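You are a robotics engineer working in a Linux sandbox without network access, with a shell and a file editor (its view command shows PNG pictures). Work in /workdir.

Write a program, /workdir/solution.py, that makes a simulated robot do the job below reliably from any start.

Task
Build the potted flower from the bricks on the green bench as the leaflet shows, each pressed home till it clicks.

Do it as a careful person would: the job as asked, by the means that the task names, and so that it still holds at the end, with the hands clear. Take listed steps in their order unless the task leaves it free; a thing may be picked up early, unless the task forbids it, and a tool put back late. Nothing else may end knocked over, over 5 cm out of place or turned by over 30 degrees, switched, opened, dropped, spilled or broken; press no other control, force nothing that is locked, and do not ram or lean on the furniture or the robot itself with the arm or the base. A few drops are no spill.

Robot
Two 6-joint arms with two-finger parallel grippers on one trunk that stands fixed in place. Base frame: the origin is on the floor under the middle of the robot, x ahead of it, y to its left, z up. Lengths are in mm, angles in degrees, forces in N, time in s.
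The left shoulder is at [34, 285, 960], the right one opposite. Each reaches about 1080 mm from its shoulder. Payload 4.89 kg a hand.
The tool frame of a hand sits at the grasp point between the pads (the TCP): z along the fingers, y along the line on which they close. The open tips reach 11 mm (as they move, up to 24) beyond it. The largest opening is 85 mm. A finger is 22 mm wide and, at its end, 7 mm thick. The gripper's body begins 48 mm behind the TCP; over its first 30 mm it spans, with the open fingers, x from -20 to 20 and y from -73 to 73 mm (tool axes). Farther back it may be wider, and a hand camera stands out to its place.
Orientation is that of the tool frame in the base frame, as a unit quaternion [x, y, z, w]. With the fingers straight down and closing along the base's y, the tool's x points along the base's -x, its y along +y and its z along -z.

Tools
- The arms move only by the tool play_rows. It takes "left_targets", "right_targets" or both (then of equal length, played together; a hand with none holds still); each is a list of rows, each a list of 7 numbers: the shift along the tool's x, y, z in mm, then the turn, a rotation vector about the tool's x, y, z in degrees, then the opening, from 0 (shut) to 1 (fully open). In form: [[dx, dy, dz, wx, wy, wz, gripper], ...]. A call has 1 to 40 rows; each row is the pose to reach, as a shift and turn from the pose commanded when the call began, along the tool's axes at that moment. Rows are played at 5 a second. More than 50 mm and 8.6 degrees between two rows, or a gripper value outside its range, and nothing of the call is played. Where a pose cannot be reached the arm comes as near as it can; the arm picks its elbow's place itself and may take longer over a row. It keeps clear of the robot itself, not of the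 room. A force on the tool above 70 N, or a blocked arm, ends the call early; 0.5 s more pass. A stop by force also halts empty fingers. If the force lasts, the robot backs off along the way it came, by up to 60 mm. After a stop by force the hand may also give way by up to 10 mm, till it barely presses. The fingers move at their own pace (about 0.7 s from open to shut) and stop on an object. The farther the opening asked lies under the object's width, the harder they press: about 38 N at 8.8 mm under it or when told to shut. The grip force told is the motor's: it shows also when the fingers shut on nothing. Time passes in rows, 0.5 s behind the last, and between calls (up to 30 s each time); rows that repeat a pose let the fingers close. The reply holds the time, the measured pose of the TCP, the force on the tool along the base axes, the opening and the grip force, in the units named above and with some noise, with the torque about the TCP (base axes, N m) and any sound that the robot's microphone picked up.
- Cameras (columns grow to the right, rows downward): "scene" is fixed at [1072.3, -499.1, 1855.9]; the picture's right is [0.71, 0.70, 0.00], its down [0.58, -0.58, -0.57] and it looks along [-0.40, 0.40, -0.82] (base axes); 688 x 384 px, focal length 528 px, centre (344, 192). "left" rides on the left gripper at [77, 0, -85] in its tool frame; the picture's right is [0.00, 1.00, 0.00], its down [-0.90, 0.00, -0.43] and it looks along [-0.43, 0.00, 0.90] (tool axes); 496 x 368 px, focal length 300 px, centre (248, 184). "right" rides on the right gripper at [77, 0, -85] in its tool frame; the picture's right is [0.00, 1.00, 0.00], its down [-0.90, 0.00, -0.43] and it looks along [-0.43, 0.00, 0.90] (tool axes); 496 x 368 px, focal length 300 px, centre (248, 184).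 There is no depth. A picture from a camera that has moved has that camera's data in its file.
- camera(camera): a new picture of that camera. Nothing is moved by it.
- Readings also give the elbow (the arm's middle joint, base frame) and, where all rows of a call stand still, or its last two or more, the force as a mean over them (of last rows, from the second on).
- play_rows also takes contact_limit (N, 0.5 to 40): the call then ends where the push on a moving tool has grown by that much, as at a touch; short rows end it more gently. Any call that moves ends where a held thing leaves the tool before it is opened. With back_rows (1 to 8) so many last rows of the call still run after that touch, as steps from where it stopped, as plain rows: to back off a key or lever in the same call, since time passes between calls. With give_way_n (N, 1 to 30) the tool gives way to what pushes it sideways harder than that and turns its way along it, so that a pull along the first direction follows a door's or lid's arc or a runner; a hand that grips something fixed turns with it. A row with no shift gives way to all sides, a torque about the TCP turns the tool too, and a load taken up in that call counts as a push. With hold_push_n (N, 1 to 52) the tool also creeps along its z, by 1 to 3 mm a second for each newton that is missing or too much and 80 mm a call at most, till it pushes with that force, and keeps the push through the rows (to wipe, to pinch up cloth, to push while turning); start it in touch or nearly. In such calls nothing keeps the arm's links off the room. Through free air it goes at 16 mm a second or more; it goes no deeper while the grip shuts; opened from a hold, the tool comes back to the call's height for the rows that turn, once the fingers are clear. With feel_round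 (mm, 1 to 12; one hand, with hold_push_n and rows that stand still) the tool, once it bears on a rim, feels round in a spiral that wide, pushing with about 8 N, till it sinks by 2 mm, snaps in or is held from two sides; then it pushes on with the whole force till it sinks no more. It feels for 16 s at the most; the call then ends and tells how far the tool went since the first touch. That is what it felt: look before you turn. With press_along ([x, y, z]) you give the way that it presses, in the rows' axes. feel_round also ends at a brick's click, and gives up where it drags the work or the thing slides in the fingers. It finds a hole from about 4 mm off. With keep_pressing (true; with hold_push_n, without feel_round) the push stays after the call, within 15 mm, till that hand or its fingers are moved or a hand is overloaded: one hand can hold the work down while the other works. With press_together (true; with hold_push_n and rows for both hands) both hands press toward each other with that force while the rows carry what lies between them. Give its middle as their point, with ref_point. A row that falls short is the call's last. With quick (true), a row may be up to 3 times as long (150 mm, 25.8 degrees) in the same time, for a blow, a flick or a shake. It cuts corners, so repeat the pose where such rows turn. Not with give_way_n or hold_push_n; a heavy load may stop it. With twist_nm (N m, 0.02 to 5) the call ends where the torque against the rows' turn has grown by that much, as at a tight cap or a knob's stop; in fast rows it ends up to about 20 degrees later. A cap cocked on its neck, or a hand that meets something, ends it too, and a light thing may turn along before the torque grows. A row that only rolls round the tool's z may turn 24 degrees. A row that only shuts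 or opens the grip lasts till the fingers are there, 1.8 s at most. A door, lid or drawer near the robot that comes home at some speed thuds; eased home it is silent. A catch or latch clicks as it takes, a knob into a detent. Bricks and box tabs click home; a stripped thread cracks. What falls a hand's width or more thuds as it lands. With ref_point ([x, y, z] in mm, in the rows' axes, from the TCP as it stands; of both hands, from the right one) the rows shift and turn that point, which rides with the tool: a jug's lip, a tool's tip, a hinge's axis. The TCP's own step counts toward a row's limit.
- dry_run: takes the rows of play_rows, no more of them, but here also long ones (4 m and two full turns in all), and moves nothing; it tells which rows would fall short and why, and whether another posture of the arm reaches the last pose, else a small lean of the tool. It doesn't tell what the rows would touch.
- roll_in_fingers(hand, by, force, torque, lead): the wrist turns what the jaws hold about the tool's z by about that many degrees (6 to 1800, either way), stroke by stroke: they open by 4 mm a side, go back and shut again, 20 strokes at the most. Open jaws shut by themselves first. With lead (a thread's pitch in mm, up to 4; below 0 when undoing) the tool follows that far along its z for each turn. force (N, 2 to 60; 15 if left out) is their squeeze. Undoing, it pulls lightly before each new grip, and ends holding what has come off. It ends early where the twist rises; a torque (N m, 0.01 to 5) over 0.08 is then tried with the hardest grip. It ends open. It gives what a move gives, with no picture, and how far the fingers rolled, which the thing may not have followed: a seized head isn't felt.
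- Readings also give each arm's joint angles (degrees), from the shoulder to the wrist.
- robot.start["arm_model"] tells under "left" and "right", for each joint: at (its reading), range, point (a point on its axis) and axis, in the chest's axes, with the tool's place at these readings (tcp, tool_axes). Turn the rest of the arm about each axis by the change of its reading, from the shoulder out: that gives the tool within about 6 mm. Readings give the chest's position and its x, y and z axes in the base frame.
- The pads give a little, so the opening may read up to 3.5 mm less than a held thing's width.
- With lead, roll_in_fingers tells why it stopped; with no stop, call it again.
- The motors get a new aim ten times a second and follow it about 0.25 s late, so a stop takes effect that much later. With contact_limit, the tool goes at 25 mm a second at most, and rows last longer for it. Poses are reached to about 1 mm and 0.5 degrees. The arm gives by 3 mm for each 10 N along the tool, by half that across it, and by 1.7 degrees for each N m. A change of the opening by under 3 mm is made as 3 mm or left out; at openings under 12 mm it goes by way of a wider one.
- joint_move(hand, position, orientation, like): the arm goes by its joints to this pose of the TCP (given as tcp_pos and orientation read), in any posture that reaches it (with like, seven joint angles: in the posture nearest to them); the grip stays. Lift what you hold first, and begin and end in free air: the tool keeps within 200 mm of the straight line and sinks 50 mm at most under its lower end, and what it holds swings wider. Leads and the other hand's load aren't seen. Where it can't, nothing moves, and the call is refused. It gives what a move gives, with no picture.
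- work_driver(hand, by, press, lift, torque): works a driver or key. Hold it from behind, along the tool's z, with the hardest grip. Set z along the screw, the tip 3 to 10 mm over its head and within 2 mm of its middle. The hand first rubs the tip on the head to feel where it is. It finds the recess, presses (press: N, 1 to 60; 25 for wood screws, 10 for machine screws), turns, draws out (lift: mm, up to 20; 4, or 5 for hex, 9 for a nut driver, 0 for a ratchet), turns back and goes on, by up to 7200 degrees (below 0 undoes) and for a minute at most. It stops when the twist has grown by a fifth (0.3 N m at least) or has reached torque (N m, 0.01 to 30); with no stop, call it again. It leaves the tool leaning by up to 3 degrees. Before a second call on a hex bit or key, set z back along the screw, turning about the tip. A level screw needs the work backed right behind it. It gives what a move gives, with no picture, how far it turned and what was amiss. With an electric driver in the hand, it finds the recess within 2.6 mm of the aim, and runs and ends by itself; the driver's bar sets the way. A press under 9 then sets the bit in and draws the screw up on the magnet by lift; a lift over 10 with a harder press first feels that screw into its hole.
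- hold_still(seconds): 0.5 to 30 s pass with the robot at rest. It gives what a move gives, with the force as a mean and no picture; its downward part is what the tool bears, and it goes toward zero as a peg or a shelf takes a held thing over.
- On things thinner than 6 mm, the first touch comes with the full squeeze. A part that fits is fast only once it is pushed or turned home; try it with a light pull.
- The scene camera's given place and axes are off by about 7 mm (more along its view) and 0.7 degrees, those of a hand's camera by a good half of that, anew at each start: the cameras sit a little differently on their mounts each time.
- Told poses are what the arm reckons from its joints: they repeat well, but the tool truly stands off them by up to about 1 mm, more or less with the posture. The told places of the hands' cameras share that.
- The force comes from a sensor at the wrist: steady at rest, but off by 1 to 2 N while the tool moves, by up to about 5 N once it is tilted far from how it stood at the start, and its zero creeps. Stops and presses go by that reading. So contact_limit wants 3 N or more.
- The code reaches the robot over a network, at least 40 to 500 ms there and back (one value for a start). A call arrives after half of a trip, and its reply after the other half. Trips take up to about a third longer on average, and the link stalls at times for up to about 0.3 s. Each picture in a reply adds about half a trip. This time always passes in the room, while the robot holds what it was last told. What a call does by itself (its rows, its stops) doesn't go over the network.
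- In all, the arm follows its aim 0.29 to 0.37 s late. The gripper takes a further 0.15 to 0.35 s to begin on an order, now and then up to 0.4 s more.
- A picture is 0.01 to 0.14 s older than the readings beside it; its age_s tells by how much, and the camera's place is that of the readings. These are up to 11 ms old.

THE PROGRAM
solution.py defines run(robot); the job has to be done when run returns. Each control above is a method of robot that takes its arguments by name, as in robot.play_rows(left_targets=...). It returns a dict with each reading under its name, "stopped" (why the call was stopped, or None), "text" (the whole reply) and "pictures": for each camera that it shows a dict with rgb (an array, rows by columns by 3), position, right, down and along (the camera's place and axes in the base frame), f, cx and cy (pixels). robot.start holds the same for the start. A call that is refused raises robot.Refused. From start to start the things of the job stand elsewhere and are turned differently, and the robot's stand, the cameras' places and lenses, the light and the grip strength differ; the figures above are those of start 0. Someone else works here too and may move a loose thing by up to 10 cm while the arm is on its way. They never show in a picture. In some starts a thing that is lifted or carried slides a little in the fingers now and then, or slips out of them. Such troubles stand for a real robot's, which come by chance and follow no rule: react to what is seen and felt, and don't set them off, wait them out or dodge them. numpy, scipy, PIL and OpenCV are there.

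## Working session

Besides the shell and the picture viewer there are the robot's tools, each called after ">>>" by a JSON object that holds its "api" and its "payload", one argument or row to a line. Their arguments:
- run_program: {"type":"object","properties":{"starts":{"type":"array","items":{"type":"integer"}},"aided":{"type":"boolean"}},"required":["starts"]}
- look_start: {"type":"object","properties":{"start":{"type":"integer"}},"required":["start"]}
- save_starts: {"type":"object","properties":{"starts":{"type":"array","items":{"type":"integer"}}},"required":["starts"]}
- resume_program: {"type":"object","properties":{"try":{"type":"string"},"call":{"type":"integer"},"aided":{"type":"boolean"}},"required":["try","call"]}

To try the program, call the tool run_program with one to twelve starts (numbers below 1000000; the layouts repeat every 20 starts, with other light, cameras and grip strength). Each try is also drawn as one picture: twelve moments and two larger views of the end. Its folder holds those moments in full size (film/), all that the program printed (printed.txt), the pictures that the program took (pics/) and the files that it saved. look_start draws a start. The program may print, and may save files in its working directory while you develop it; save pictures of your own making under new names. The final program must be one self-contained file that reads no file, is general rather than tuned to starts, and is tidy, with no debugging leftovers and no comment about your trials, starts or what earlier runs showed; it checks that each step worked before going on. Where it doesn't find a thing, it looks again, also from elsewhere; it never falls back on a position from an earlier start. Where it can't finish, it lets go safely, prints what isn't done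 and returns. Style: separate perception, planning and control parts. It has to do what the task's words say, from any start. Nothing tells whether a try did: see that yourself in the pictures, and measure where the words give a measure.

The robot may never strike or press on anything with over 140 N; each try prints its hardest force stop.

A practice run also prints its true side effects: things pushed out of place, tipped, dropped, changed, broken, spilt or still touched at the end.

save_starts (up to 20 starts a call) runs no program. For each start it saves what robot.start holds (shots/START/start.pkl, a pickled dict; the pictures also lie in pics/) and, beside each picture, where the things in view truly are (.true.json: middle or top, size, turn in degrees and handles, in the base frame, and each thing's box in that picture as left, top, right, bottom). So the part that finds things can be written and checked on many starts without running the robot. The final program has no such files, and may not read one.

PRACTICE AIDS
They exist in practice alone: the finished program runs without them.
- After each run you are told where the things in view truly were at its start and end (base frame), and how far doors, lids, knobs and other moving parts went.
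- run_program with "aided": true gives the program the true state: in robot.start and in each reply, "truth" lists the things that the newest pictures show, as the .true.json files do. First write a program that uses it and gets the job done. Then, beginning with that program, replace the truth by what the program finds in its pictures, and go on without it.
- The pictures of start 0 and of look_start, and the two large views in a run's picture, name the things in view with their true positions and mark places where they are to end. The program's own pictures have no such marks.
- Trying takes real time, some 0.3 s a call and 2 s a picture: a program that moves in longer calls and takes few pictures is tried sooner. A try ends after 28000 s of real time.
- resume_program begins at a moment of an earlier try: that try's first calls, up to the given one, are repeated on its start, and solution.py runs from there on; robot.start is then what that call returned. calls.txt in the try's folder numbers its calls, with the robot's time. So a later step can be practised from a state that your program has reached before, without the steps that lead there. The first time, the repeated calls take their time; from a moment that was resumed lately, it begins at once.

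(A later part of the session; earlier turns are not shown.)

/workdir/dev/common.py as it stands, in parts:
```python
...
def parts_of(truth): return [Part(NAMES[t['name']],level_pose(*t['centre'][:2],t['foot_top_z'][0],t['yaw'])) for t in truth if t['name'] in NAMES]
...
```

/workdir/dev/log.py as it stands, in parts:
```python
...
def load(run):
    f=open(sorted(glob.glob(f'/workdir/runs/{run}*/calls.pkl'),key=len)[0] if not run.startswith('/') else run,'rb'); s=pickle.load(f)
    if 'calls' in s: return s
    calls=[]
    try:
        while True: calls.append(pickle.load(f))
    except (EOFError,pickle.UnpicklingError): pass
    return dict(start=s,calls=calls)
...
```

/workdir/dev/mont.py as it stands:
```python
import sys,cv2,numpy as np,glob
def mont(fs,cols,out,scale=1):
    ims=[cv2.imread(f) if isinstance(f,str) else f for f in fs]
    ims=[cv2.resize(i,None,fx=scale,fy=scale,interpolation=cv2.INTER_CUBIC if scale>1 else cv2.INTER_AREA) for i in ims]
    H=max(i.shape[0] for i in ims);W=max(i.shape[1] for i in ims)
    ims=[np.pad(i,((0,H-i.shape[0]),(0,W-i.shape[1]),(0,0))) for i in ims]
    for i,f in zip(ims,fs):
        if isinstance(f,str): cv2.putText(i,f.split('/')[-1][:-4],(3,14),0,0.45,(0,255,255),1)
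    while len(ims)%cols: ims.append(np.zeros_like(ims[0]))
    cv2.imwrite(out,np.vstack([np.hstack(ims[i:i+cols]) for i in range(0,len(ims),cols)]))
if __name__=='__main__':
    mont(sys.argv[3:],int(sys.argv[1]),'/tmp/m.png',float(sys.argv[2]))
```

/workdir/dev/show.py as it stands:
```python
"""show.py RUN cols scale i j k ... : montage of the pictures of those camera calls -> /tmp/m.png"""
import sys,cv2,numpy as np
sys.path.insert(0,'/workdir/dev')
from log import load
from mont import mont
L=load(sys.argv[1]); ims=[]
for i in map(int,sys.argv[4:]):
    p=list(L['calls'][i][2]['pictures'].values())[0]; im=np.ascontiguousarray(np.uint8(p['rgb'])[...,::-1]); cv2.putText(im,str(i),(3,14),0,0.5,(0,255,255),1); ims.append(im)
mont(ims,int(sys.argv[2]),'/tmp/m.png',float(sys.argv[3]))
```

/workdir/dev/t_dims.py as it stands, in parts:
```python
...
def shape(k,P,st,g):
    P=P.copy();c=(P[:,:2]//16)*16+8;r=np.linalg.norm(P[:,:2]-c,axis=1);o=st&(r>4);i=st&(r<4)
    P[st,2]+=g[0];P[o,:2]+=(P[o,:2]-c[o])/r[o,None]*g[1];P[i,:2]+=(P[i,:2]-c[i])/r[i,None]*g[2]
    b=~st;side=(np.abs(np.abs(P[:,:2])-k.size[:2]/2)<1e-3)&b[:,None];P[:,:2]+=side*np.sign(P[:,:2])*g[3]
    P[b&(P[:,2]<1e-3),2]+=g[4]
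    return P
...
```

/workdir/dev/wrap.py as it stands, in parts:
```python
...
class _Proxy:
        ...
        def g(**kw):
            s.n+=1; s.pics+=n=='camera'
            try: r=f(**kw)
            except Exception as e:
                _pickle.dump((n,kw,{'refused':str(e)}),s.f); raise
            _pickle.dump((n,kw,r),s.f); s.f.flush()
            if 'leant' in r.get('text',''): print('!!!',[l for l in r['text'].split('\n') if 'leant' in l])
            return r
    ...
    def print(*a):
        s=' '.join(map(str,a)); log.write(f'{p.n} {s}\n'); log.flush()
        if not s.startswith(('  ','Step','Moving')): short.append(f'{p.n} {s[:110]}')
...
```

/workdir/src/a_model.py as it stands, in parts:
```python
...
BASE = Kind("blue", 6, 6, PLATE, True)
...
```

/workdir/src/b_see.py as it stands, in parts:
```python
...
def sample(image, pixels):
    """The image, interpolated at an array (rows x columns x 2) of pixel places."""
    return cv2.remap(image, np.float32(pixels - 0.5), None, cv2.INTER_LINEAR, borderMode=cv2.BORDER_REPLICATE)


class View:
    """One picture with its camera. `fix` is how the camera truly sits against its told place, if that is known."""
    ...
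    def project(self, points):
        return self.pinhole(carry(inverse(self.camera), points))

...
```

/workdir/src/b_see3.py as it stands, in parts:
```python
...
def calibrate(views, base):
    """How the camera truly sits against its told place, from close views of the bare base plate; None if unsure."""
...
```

View /tmp/m.png

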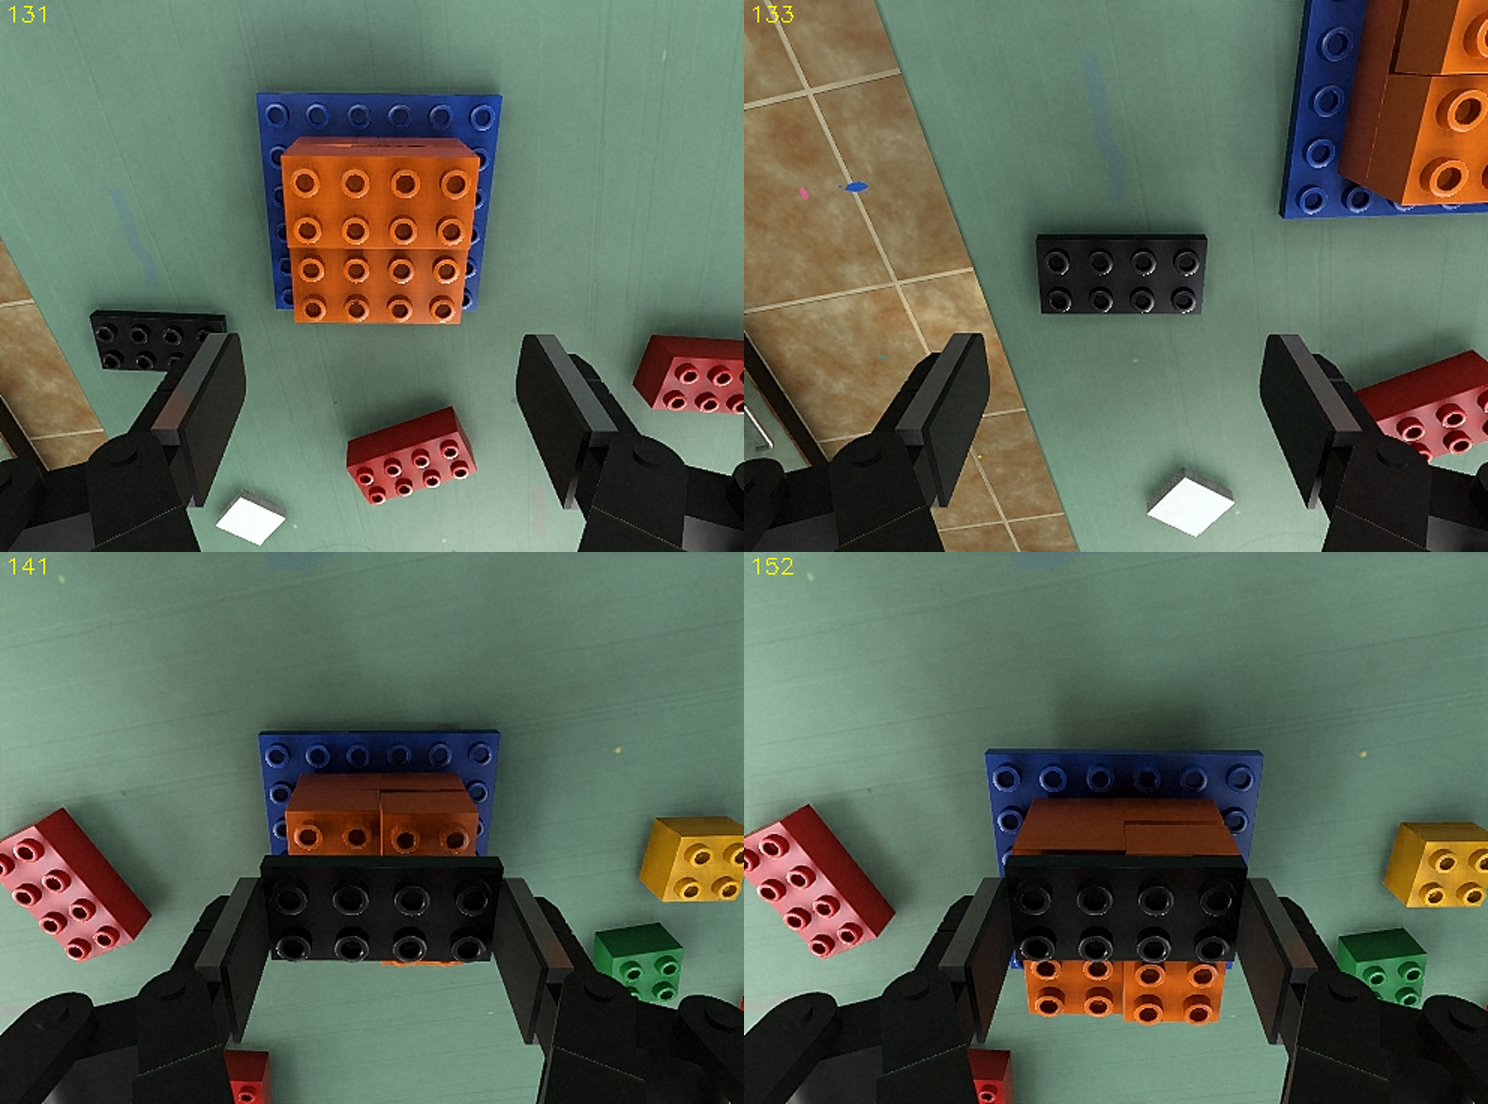

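```bash
cd /workdir; python3 dev/log.py 011_start0 58 95 | cut -c1-170; python3 -c "
import sys; sys.path.insert(0,'dev')
from log import *
L=load('011_start0')
for i,c in enumerate(L['calls']):
    r=c[2]
    if r.get('heard'): print(i,repr(r['heard']),[l for l in r['text'].split('\n') if 'click' in l])
print(L['calls'][107][2]['text'])
for i in (73,93,101,111):
    r=L['calls'][i][2]
    print(i,[(t['name'][:8],t['foot_top_z'],t['tilt']) for t in r.get('truth',[]) if abs(t['centre'][0]-598)<45 and abs(t['centre'][1]+29)<45])
"
```

```text
58 t180 play r n9 g44 {'contact_limit': 5.0} p[569.2 161.9 770. ] (72, 0) F[-0.3  0.4 -0.5] w44.6  
59 t182 play r n3 g0  p[569.3 161.9 770.1] (72, 0) F[-0.4  0.7 -0.3] w31.7  
60 t184 play r n5 g0  p[569.2 161.7 799.9] (72, 0) F[-0.9  0.5 -1.3] w31.7  
61 t188 play r n14 g0  p[594.7 -44.6 805.4] (-9, 0) F[-0.9  1.1 -0.6] w31.7  
62 camera right
63 t195 play r n3 g0  p[596.2 -44.6 789.8] (-9, 0) F[-0.2  0.7 -0.2] w31.7  
64 t197 play r n4 g0 {'contact_limit': 5.0} p[595.4 -45.  781.9] (-9, 0) F[0.  0.6 0.2] w31.7  
65 t198 play r n3 g0  p[595.5 -45.1 782. ] (-9, 0) F[-0.4  0.4 -0.2] w31.7  
66 t200 play r n4 g0 {'contact_limit': 4} p[595.5 -44.9 779.7] (-9, 0) F[-0.1  0.8 -0.5] w31.7  stopped in row 4 (right hand): the force on the tool changed by as muc
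67 t202 play r n6 g0 {'hold_push_n': 8} p[595.7 -44.8 779.6] (-9, 0) F[-1.8 -0.4  8.5] w31.7  
68 t204 play r n6 g0 {'hold_push_n': 14} p[595.9 -44.7 779.4] (-9, 0) F[-3.9 -1.1 14.1] w31.7  
69 t206 play r n6 g0 {'hold_push_n': 21} p[596.2 -44.7 776.9] (-9, 0) F[-4.9 -1.2 19.3] w31.7 click 
70 t208 play r n6 g0 {'hold_push_n': 1} p[596.2 -44.6 776.9] (-9, 0) F[ 0.   1.4 -0.2] w31.7  
71 t210 play r n3 g44  p[596.  -44.8 776.7] (-9, 0) F[-0.5  0.6 -0.3] w44.6  
72 t212 play r n6 g44  p[595.4 -45.2 830.3] (-9, 0) F[-0.2  0.2 -1.3] w44.6  
73 camera right
74 t216 play r n10 g76  p[ 468.  -113.6  819.3] (41, 0) F[ 0.   0.2 -0.7] w76.6  
75 camera right
76 t220 play r n5 g76  p[ 467.5 -115.2  788.8] (41, 0) F[ 0.1  0.3 -0.1] w76.6  
77 t222 play r n10 g76 {'contact_limit': 5.0} p[ 468.1 -115.1  764.2] (41, 0) F[-0.4  0.7  0.2] w76.6  
78 t225 play r n3 g0  p[ 467.7 -114.6  764.3] (41, 0) F[-0.1  0.3  0.1] w63.7 pop 
79 t226 play r n5 g0  p[ 467.2 -114.7  793.5] (41, 0) F[-0.1  0.4 -1.4] w63.7  
80 t230 play r n11 g0  p[601.5 -12.8 801.3] (81, 0) F[-0.6  0.2 -0.6] w63.7  
81 camera right
82 t232 play r n3 g0  p[600.7 -11.9 796.1] (81, 0) F[-0.6  0.2  0.1] w63.7  
83 t235 play r n8 g0 {'contact_limit': 5.0} p[601.1 -11.3 776.6] (81, 0) F[-0.8  1.  -0.1] w63.7  
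84 t236 play r n3 g0  p[601.2 -12.9 776.9] (81, 0) F[-1.1  0.9 -0.7] w63.7  
85 t238 play r n3 g0  p[600.1 -13.8 776.5] (81, 0) F[-0.1  0.6 -0.1] w63.7  
86 t239 play r n4 g0 {'contact_limit': 4} p[601.  -13.  773.7] (81, 0) F[-0.5  0.9 -0.3] w63.7  stopped in row 4 (right hand): the force on the tool changed by as muc
87 t242 play r n6 g0 {'hold_push_n': 8} p[600.8 -13.3 773.5] (81, 0) F[-3.1 -0.9  9.1] w63.7  
88 t244 play r n6 g0 {'hold_push_n': 14} p[600.9 -13.2 773.3] (81, 0) F[-4.3 -1.8 15.1] w63.7  
89 t246 play r n6 g0 {'hold_push_n': 21} p[600.8 -13.2 770.4] (81, 0) F[-3.8 -1.3 23. ] w63.7 click 
90 t248 play r n6 g0 {'hold_push_n': 1} p[600.3 -13.6 770.5] (81, 0) F[-0.4  0.3  0.1] w63.7  
91 t250 play r n3 g76  p[600.5 -13.5 769.5] (81, 0) F[ 0.   0.2 -0.3] w76.6  
92 t252 play r n6 g76  p[600.8 -13.2 826.7] (81, 0) F[-0.4  0.5 -0.8] w76.6  
93 camera right
94 t256 play r n13 g44  p[240.8 122.5 824.3] (-265, 0) F[-0.4  0.6 -0.8] w44.6  
69 'click' ['heard: click']
78 'pop' []
89 'click' ['heard: click']
107 'click' ['heard: click']
127 'click' ['heard: click']
272 'click' ['heard: click']
time_s: 280.4
left_tcp_pos: [317.9, 727.1, 1320.9]
left_orientation: [-0.571, 0.821, 0.002, 0.001]
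left_contact_force: [0.7, -0.1, 0.3]
left_mean force: [0.71, -0.2, 0.51]
left_torque: [0.02, 0.11, 0.02]
left_width: 85.1
left_grip_force: 0.1
left_joint angles: [-69.4, -9.4, 0.0, 71.5, 62.4, 90.1, 0.3]
left_elbow: [42.1, 353.0, 1379.1]
right_tcp_pos: [582.7, -27.2, 798.5]
right_orientation: [-0.65, 0.76, 0.0, -0.001]
right_contact_force: [-2.7, -0.8, 8.5]
right_mean force: [-2.32, -0.85, 7.38]
right_torque: [-0.13, 0.02, 0.01]
right_width: 31.7
right_grip_force: 37.6
right_joint angles: [25.1, 36.0, 0.0, 96.1, 132.0, 90.1, -56.0]
right_elbow: [282.8, -308.0, 1304.0]
right joints allow a turn about the tool's z of: [230.0, -120.0]
chest position: [-0.3, 0.0, 960.0]
chest axes: [[1.0, 0.0, 0.0002], [0.0, 1.0, 0.0], [-0.0002, 0.0, 1.0]]
heard: click
73 [('blue bas', [740.0, 751.0], 0), ('orange t', [746.0, 770.0], 0)]
93 [('blue bas', [740.0, 751.0], 0), ('orange t', [746.0, 770.0], 0), ('orange t', [746.0, 770.0], 0)]
101 [('blue bas', [740.0, 751.0], 0), ('orange t', [746.0, 770.0], 0), ('orange t', [796.0, 819.0], 0), ('orange t', [746.0, 770.0], 0)]
111 [('blue bas', [740.0, 751.0], 0), ('orange t', [746.0, 770.0], 0), ('orange t', [769.0, 792.0], 0), ('orange t', [746.0, 770.0], 0)]
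```

```bash
cd /workdir; python3 -c "
import sys; sys.path.insert(0,'dev')
from log import *
import collections
for run in ('008_start0','008_start17','009_start0','009_start2','009_start7','009_start19','011_start11'):
    try: L=load(run)
    except Exception as e: print(run,e); continue
    cur=[];print(run,len(L['calls']),[(i,c[2]['heard']) for i,c in enumerate(L['calls']) if c[2].get('heard') and 'hold_push_n' not in c[1]])
    for i,(n,k,r) in enumerate(L['calls']):
        if 'hold_push_n' in k:
            if not cur: z0=L['calls'][i-1][2]['right_tcp_pos'][2]; cur=[f'{i} w{r[\"right_width\"]} z{z0}']
            cur.append(f\"{k['hold_push_n']}:{r['right_tcp_pos'][2]-z0:.1f}/{r['right_mean force'][2]:.0f}{'*' if r.get('heard') else ''}\")
        elif cur: print('  ',*cur); cur=[]
"
```

```text
008_start0 361 []
   38 w31.7 z782.2 4:-2.6/3 8:-2.7/8 12:-2.9/11 18:-2.9/16 24:-5.7/21* 1:-5.4/4
   59 w63.7 z776.1 4:-1.8/3 8:-2.0/7 12:-2.2/11 18:-4.6/16 24:-5.4/22* 1:-5.3/4
   80 w63.7 z796.1 4:-1.3/3 8:-1.4/8 12:-1.4/11 1:-1.3/3
   85 w63.7 z795.5 4:-1.7/3 8:-1.8/7 12:-2.0/11 18:-2.3/17 24:-5.1/21* 1:-4.8/4
   106 w63.7 z795.5 4:-1.3/4 8:-1.3/7 12:-2.8/10 18:-2.9/17 24:-5.8/21* 1:-5.7/5
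   127 w63.7 z808.6 4:-0.5/4 8:-0.5/8 12:-0.6/12 1:-0.5/3
   132 w63.7 z808.0 4:-0.7/3 8:-1.0/8 12:-1.1/11 18:-1.5/17 24:-5.2/20* 1:-5.0/4
   153 w63.7 z808.4 4:-1.6/3 8:-1.7/7 12:-1.9/12 18:-2.6/17 24:-6.4/21* 1:-6.4/4
   174 w31.7 z826.6 4:-0.9/3 8:-1.0/7 12:-1.0/12 1:-1.0/3
   179 w31.7 z825.6 4:-1.2/3 8:-1.2/8 12:-3.9/10* 1:-3.9/3
   198 w31.7 z838.9 4:-1.5/3 8:-1.8/7 12:-4.4/10* 1:-4.4/2
   217 w31.7 z851.8 4:-0.3/4 8:-0.3/8 12:-0.4/11 1:-0.3/3
   222 w31.7 z851.1 4:-0.8/3 8:-1.1/7 12:-4.0/10* 1:-3.9/2
   243 w31.7 z872.0 4:-1.3/4 8:-1.3/7 12:-1.3/12 1:-1.2/3
   248 w31.7 z871.3 4:-1.7/3 8:-1.9/7 12:-4.8/10* 1:-4.8/3
   267 w31.7 z891.2 4:-2.4/3 8:-2.6/7 12:-5.4/9* 1:-5.4/3
   286 w31.7 z890.9 4:-2.9/3 8:-5.7/5* 1:-5.7/2
   304 w31.7 z890.5 4:-2.6/3 8:-5.0/6* 1:-4.9/2
   322 w31.7 z911.1 4:-1.7/4 8:-1.8/8 12:-1.9/12 1:-1.6/2
   327 w31.7 z910.5 4:-2.0/3 8:-2.1/8 12:-2.3/11 18:-2.7/17 24:-5.4/21* 1:-5.3/3
   348 w31.7 z923.0 4:-0.3/4 8:-0.4/7 12:-0.5/11 1:-0.4/2
   353 w31.7 z922.9 4:-1.3/3 8:-1.4/7 12:-1.7/11 18:-4.5/15* 1:-4.4/4
008_start17 318 []
   38 w31.7 z782.1 4:-1.7/4 8:-1.7/7 12:-1.7/12 1:-1.4/3
   43 w31.7 z781.5 4:-1.7/3 8:-1.9/7 12:-2.0/11 18:-2.5/17 24:-5.0/21* 1:-5.0/4
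   64 w63.5 z775.8 4:-1.8/3 8:-1.9/7 12:-2.1/11 18:-2.6/17 24:-5.5/21* 1:-4.5/4
   85 w31.7 z801.2 4:-1.0/3 8:-1.0/8 12:-1.0/11 1:-1.0/3
   90 w31.7 z800.3 4:-0.6/3 8:-1.0/7 12:-1.1/11 18:-1.6/17 24:-4.3/21* 1:-4.1/4
   111 w63.5 z796.3 4:-2.3/3 8:-2.5/7 12:-2.6/11 18:-2.9/17 24:-5.9/22* 1:-5.1/4
   132 w63.5 z809.1 4:-0.8/3 8:-0.9/7 12:-0.9/12 1:0.1/2
   137 w63.5 z809.4 4:-2.2/3 8:-2.4/7 12:-2.6/11 18:-2.6/17 24:-5.7/21* 1:-5.7/5
   158 w63.5 z809.0 4:-1.2/3 8:-1.4/7 12:-1.6/11 18:-1.9/17 24:-5.1/21* 1:-5.1/4
   179 w31.7 z826.5 4:-1.4/3 8:-1.4/7 12:-1.5/11 1:-1.4/2
   184 w31.7 z826.0 4:-1.2/3 8:-1.3/8 12:-1.3/12 1:-1.2/3
   203 w0.0 z842.9 4:0.2/6 8:0.2/7 12:0.2/12 1:-0.2/2
   208 w0.0 z841.7 4:0.0/4 8:-0.5/7 12:-2.2/10 1:-2.1/2
   227 w31.7 z852.2 4:-6.4/2 8:-7.3/7 12:-7.7/11* 1:-7.6/3
   246 w31.7 z870.3 4:-2.7/3 8:-2.8/7 12:-2.8/11 18:-2.8/17 24:-2.9/23 32:-2.9/31 1:-2.8/6
   254 w31.7 z870.5 4:-2.8/3 8:-2.8/7 12:-2.9/11 18:-2.9/17 24:-3.1/23 32:-3.1/31 1:-2.8/6
   276 w31.7 z891.2 4:0.2/4 8:0.1/7 12:0.0/11 1:0.7/3
   281 w31.7 z891.2 4:-0.2/4 8:-0.2/7 12:-0.2/11 1:-0.2/2
   300 w31.7 z890.6 4:-2.4/2 8:-4.9/6 12:-9.6/9 18:-10.0/16 24:-14.4/20 32:-33.8/16 1:-36.2/0
   308 w31.7 z890.4 4:-7.6/0 8:-23.6/1 12:-47.0/2 18:-58.6/7 24:-83.4/5 32:-107.6/9 1:-107.1/4
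009_start0 42 []
009_start2 668 []
   274 w31.5 z781.3 8:-0.7/7 13:-0.9/12 19:-1.1/18 25:-3.6/23* 1:-3.5/4
   486 w63.6 z774.6 8:-0.2/8 13:-0.4/12 19:-3.2/16* 1:-3.2/3
009_start7 844 []
   100 w31.6 z778.5 8:-0.1/7 13:-0.2/12 19:-2.6/16 25:-3.2/23* 1:-3.1/5
   155 w63.5 z773.0 8:0.1/7 13:-0.1/12 19:-0.4/17 25:-3.5/23* 1:-3.4/4
   283 w31.6 z798.3 8:0.0/7 13:-0.2/12 19:-0.4/18 25:-3.2/22* 1:-3.1/4
   340 w63.5 z792.8 8:-0.1/7 13:-0.3/12 19:-0.2/17 25:-3.2/22* 1:-2.9/5
   399 w63.5 z807.5 8:-0.3/8 13:-1.4/11 19:-1.9/18 25:-5.8/21* 1:-5.8/5
   458 w63.5 z806.8 8:-0.1/8 13:-0.3/12 19:-1.1/17 25:-5.3/21* 1:-5.2/5
   515 w31.6 z823.2 8:-2.5/6 13:-2.6/12* 1:-2.8/3
   571 w31.6 z836.5 8:-2.6/6* 1:-2.6/2
   636 w31.6 z848.8 8:-2.0/6 13:-2.9/12* 1:-2.9/3
   690 w31.6 z869.8 8:-3.3/6 13:-3.9/12* 1:-3.9/3
   744 w31.6 z887.3 8:-2.0/6 13:-3.0/11* 1:-3.0/3
   763 w31.6 z886.7 8:-2.4/7* 1:-2.3/3
   781 w31.6 z886.5 8:-2.4/6* 1:-2.4/2
   799 w31.6 z907.9 8:-0.1/8 13:-0.1/12 1:-0.5/2
   810 w31.6 z907.2 8:-0.1/8 13:-0.2/12 19:-0.5/18 25:-3.4/22* 1:-3.3/4
   834 w31.6 z920.4 8:-0.3/7 13:-3.1/11 19:-3.5/17* 1:-3.5/4
009_start19 295 []
   225 w31.6 z778.5 8:0.0/7 13:-0.3/12 19:-0.5/18 25:-3.5/22* 1:-3.3/5
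   254 w63.6 z775.7 8:-0.1/7 13:-0.3/12 19:-0.8/17 25:-3.9/22* 1:-3.6/5
   275 w31.6 z798.7 8:0.0/7 13:-0.3/12 19:-0.5/18 25:-3.4/23* 1:-2.9/5
011_start11 180 []
```

```bash
cd /workdir; python3 dev/log.py 011_start11 44 181 | grep -n camera | awk '{print $1}' | cut -d: -f2 | tr '\n' ' '; python3 -c "
import sys; sys.path.insert(0,'dev')
from log import *
L=load('011_start11')
for i,c in enumerate(L['calls']):
    if c[0]=='camera' and i>44:
        print(i,[(t['name'][:8],t['centre'],t['yaw'],t['tilt'],t['foot_top_z']) for t in c[2].get('truth',[]) if t['tilt']>2])
" | cut -c1-250
```

```text
44 47 56 60 62 65 67 69 76 80 82 85 87 89 91 99 103 105 108 111 113 119 123 125 128 131 133 135 143 147 149 152 154 156 158 166 170 172 175 177 179 47 []
56 [('yellow t', [480.0, -302.0, 786.0], -13.0, 90, [771.0, 802.0])]
60 [('yellow t', [478.0, -305.0, 756.0], -14.0, 90, [740.0, 772.0])]
62 [('yellow t', [478.0, -305.0, 756.0], -14.0, 90, [740.0, 772.0])]
65 [('yellow t', [478.0, -305.0, 756.0], -14.0, 90, [740.0, 772.0])]
67 [('yellow t', [478.0, -305.0, 756.0], -14.0, 90, [740.0, 772.0])]
69 [('yellow t', [478.0, -305.0, 756.0], -14.0, 90, [740.0, 772.0])]
76 [('yellow t', [480.0, -301.0, 782.0], -15.0, 180, [770.0, 794.0])]
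80 []
82 []
85 []
87 []
89 []
91 []
99 []
103 []
105 []
108 []
111 []
113 []
119 []
123 []
125 []
128 []
131 []
133 []
135 []
143 []
147 []
149 []
152 []
154 []
156 []
158 []
166 []
170 []
172 []
175 []
177 []
179 []
```

```bash
cd /workdir; python3 dev/show.py 011_start11 4 0.8 62 65 67 76 80 82 85 87 103 105 108 111 123 125 128 131 147 149 152 154
```

```text
(no output)
```

View /tmp/m.png

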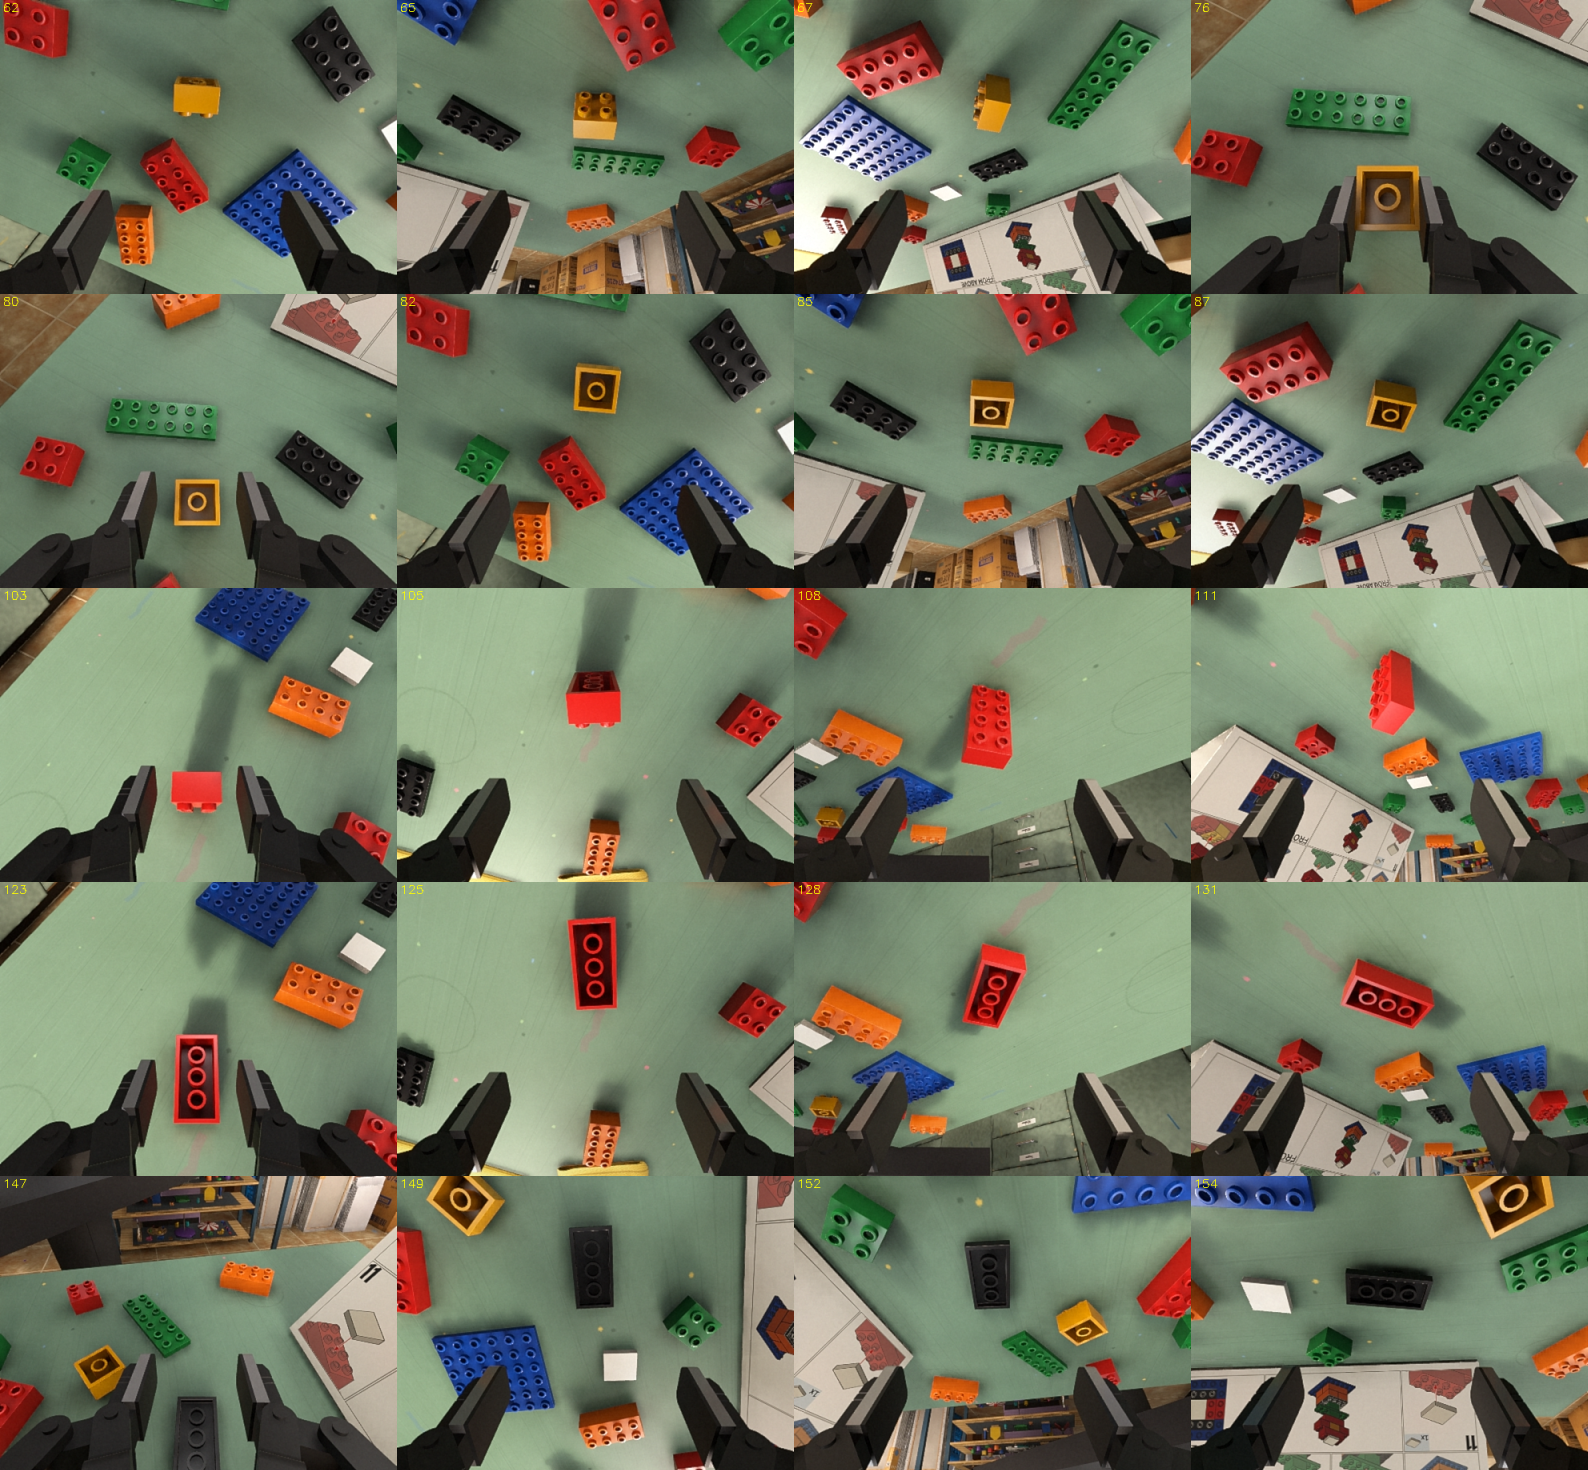

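```bash
cd /workdir; cat > dev/t_under.py <<'E'
import sys; sys.path.insert(0,'/workdir/dev')
from common import *
from log import load
L=load('011_start11')
def view(i,fix):
    j=i
    while L['calls'][j][0]=='camera': j-=1
    return View(L['calls'][i][2]['pictures']['right'],fix,L['calls'][j][2]['right_width'])
cams=[i for i,c in enumerate(L['calls']) if c[0]=='camera' and c[1]['camera']=='right']
base=[p for p in parts_of(L['start']['truth']) if p.kind==BASE][0].pose
fix=calibrate([view(i,None) for i in cams if i<40 and L['calls'][i][2]['pictures']['right']['position'][2]<1010],base)
pickle.dump(fix,open('/tmp/fix11.pkl','wb'))
print(fix)
ims=[]
for i,c,z in ((80,(480,-301),763.4),(82,(480,-301),763.4),(123,(722,-557),763.4),(149,(578,-299),750.6),(172,(488,-219),750.6)):
    v=view(i,fix); k=8; g=np.stack(np.meshgrid(np.arange(-55,55,1/k*2),np.arange(-55,55,1/k*2)),-1)
    pts=np.dstack([g+c,np.full(g.shape[:2],z)]); im=sample(v.rgb,v.project(pts)); 
    if i==149: im=np.clip(im*2.5,0,255)
    ims.append(np.uint8(im[...,::-1]))
mont(ims,3,'/tmp/m.png',1.2)
E
python3 dev/t_under.py
```

```text
[[ 1.   0.  -0.   1.1]
 [-0.   1.  -0.  -0.1]
 [ 0.   0.   1.  -1.9]
 [ 0.   0.   0.   1. ]]
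```

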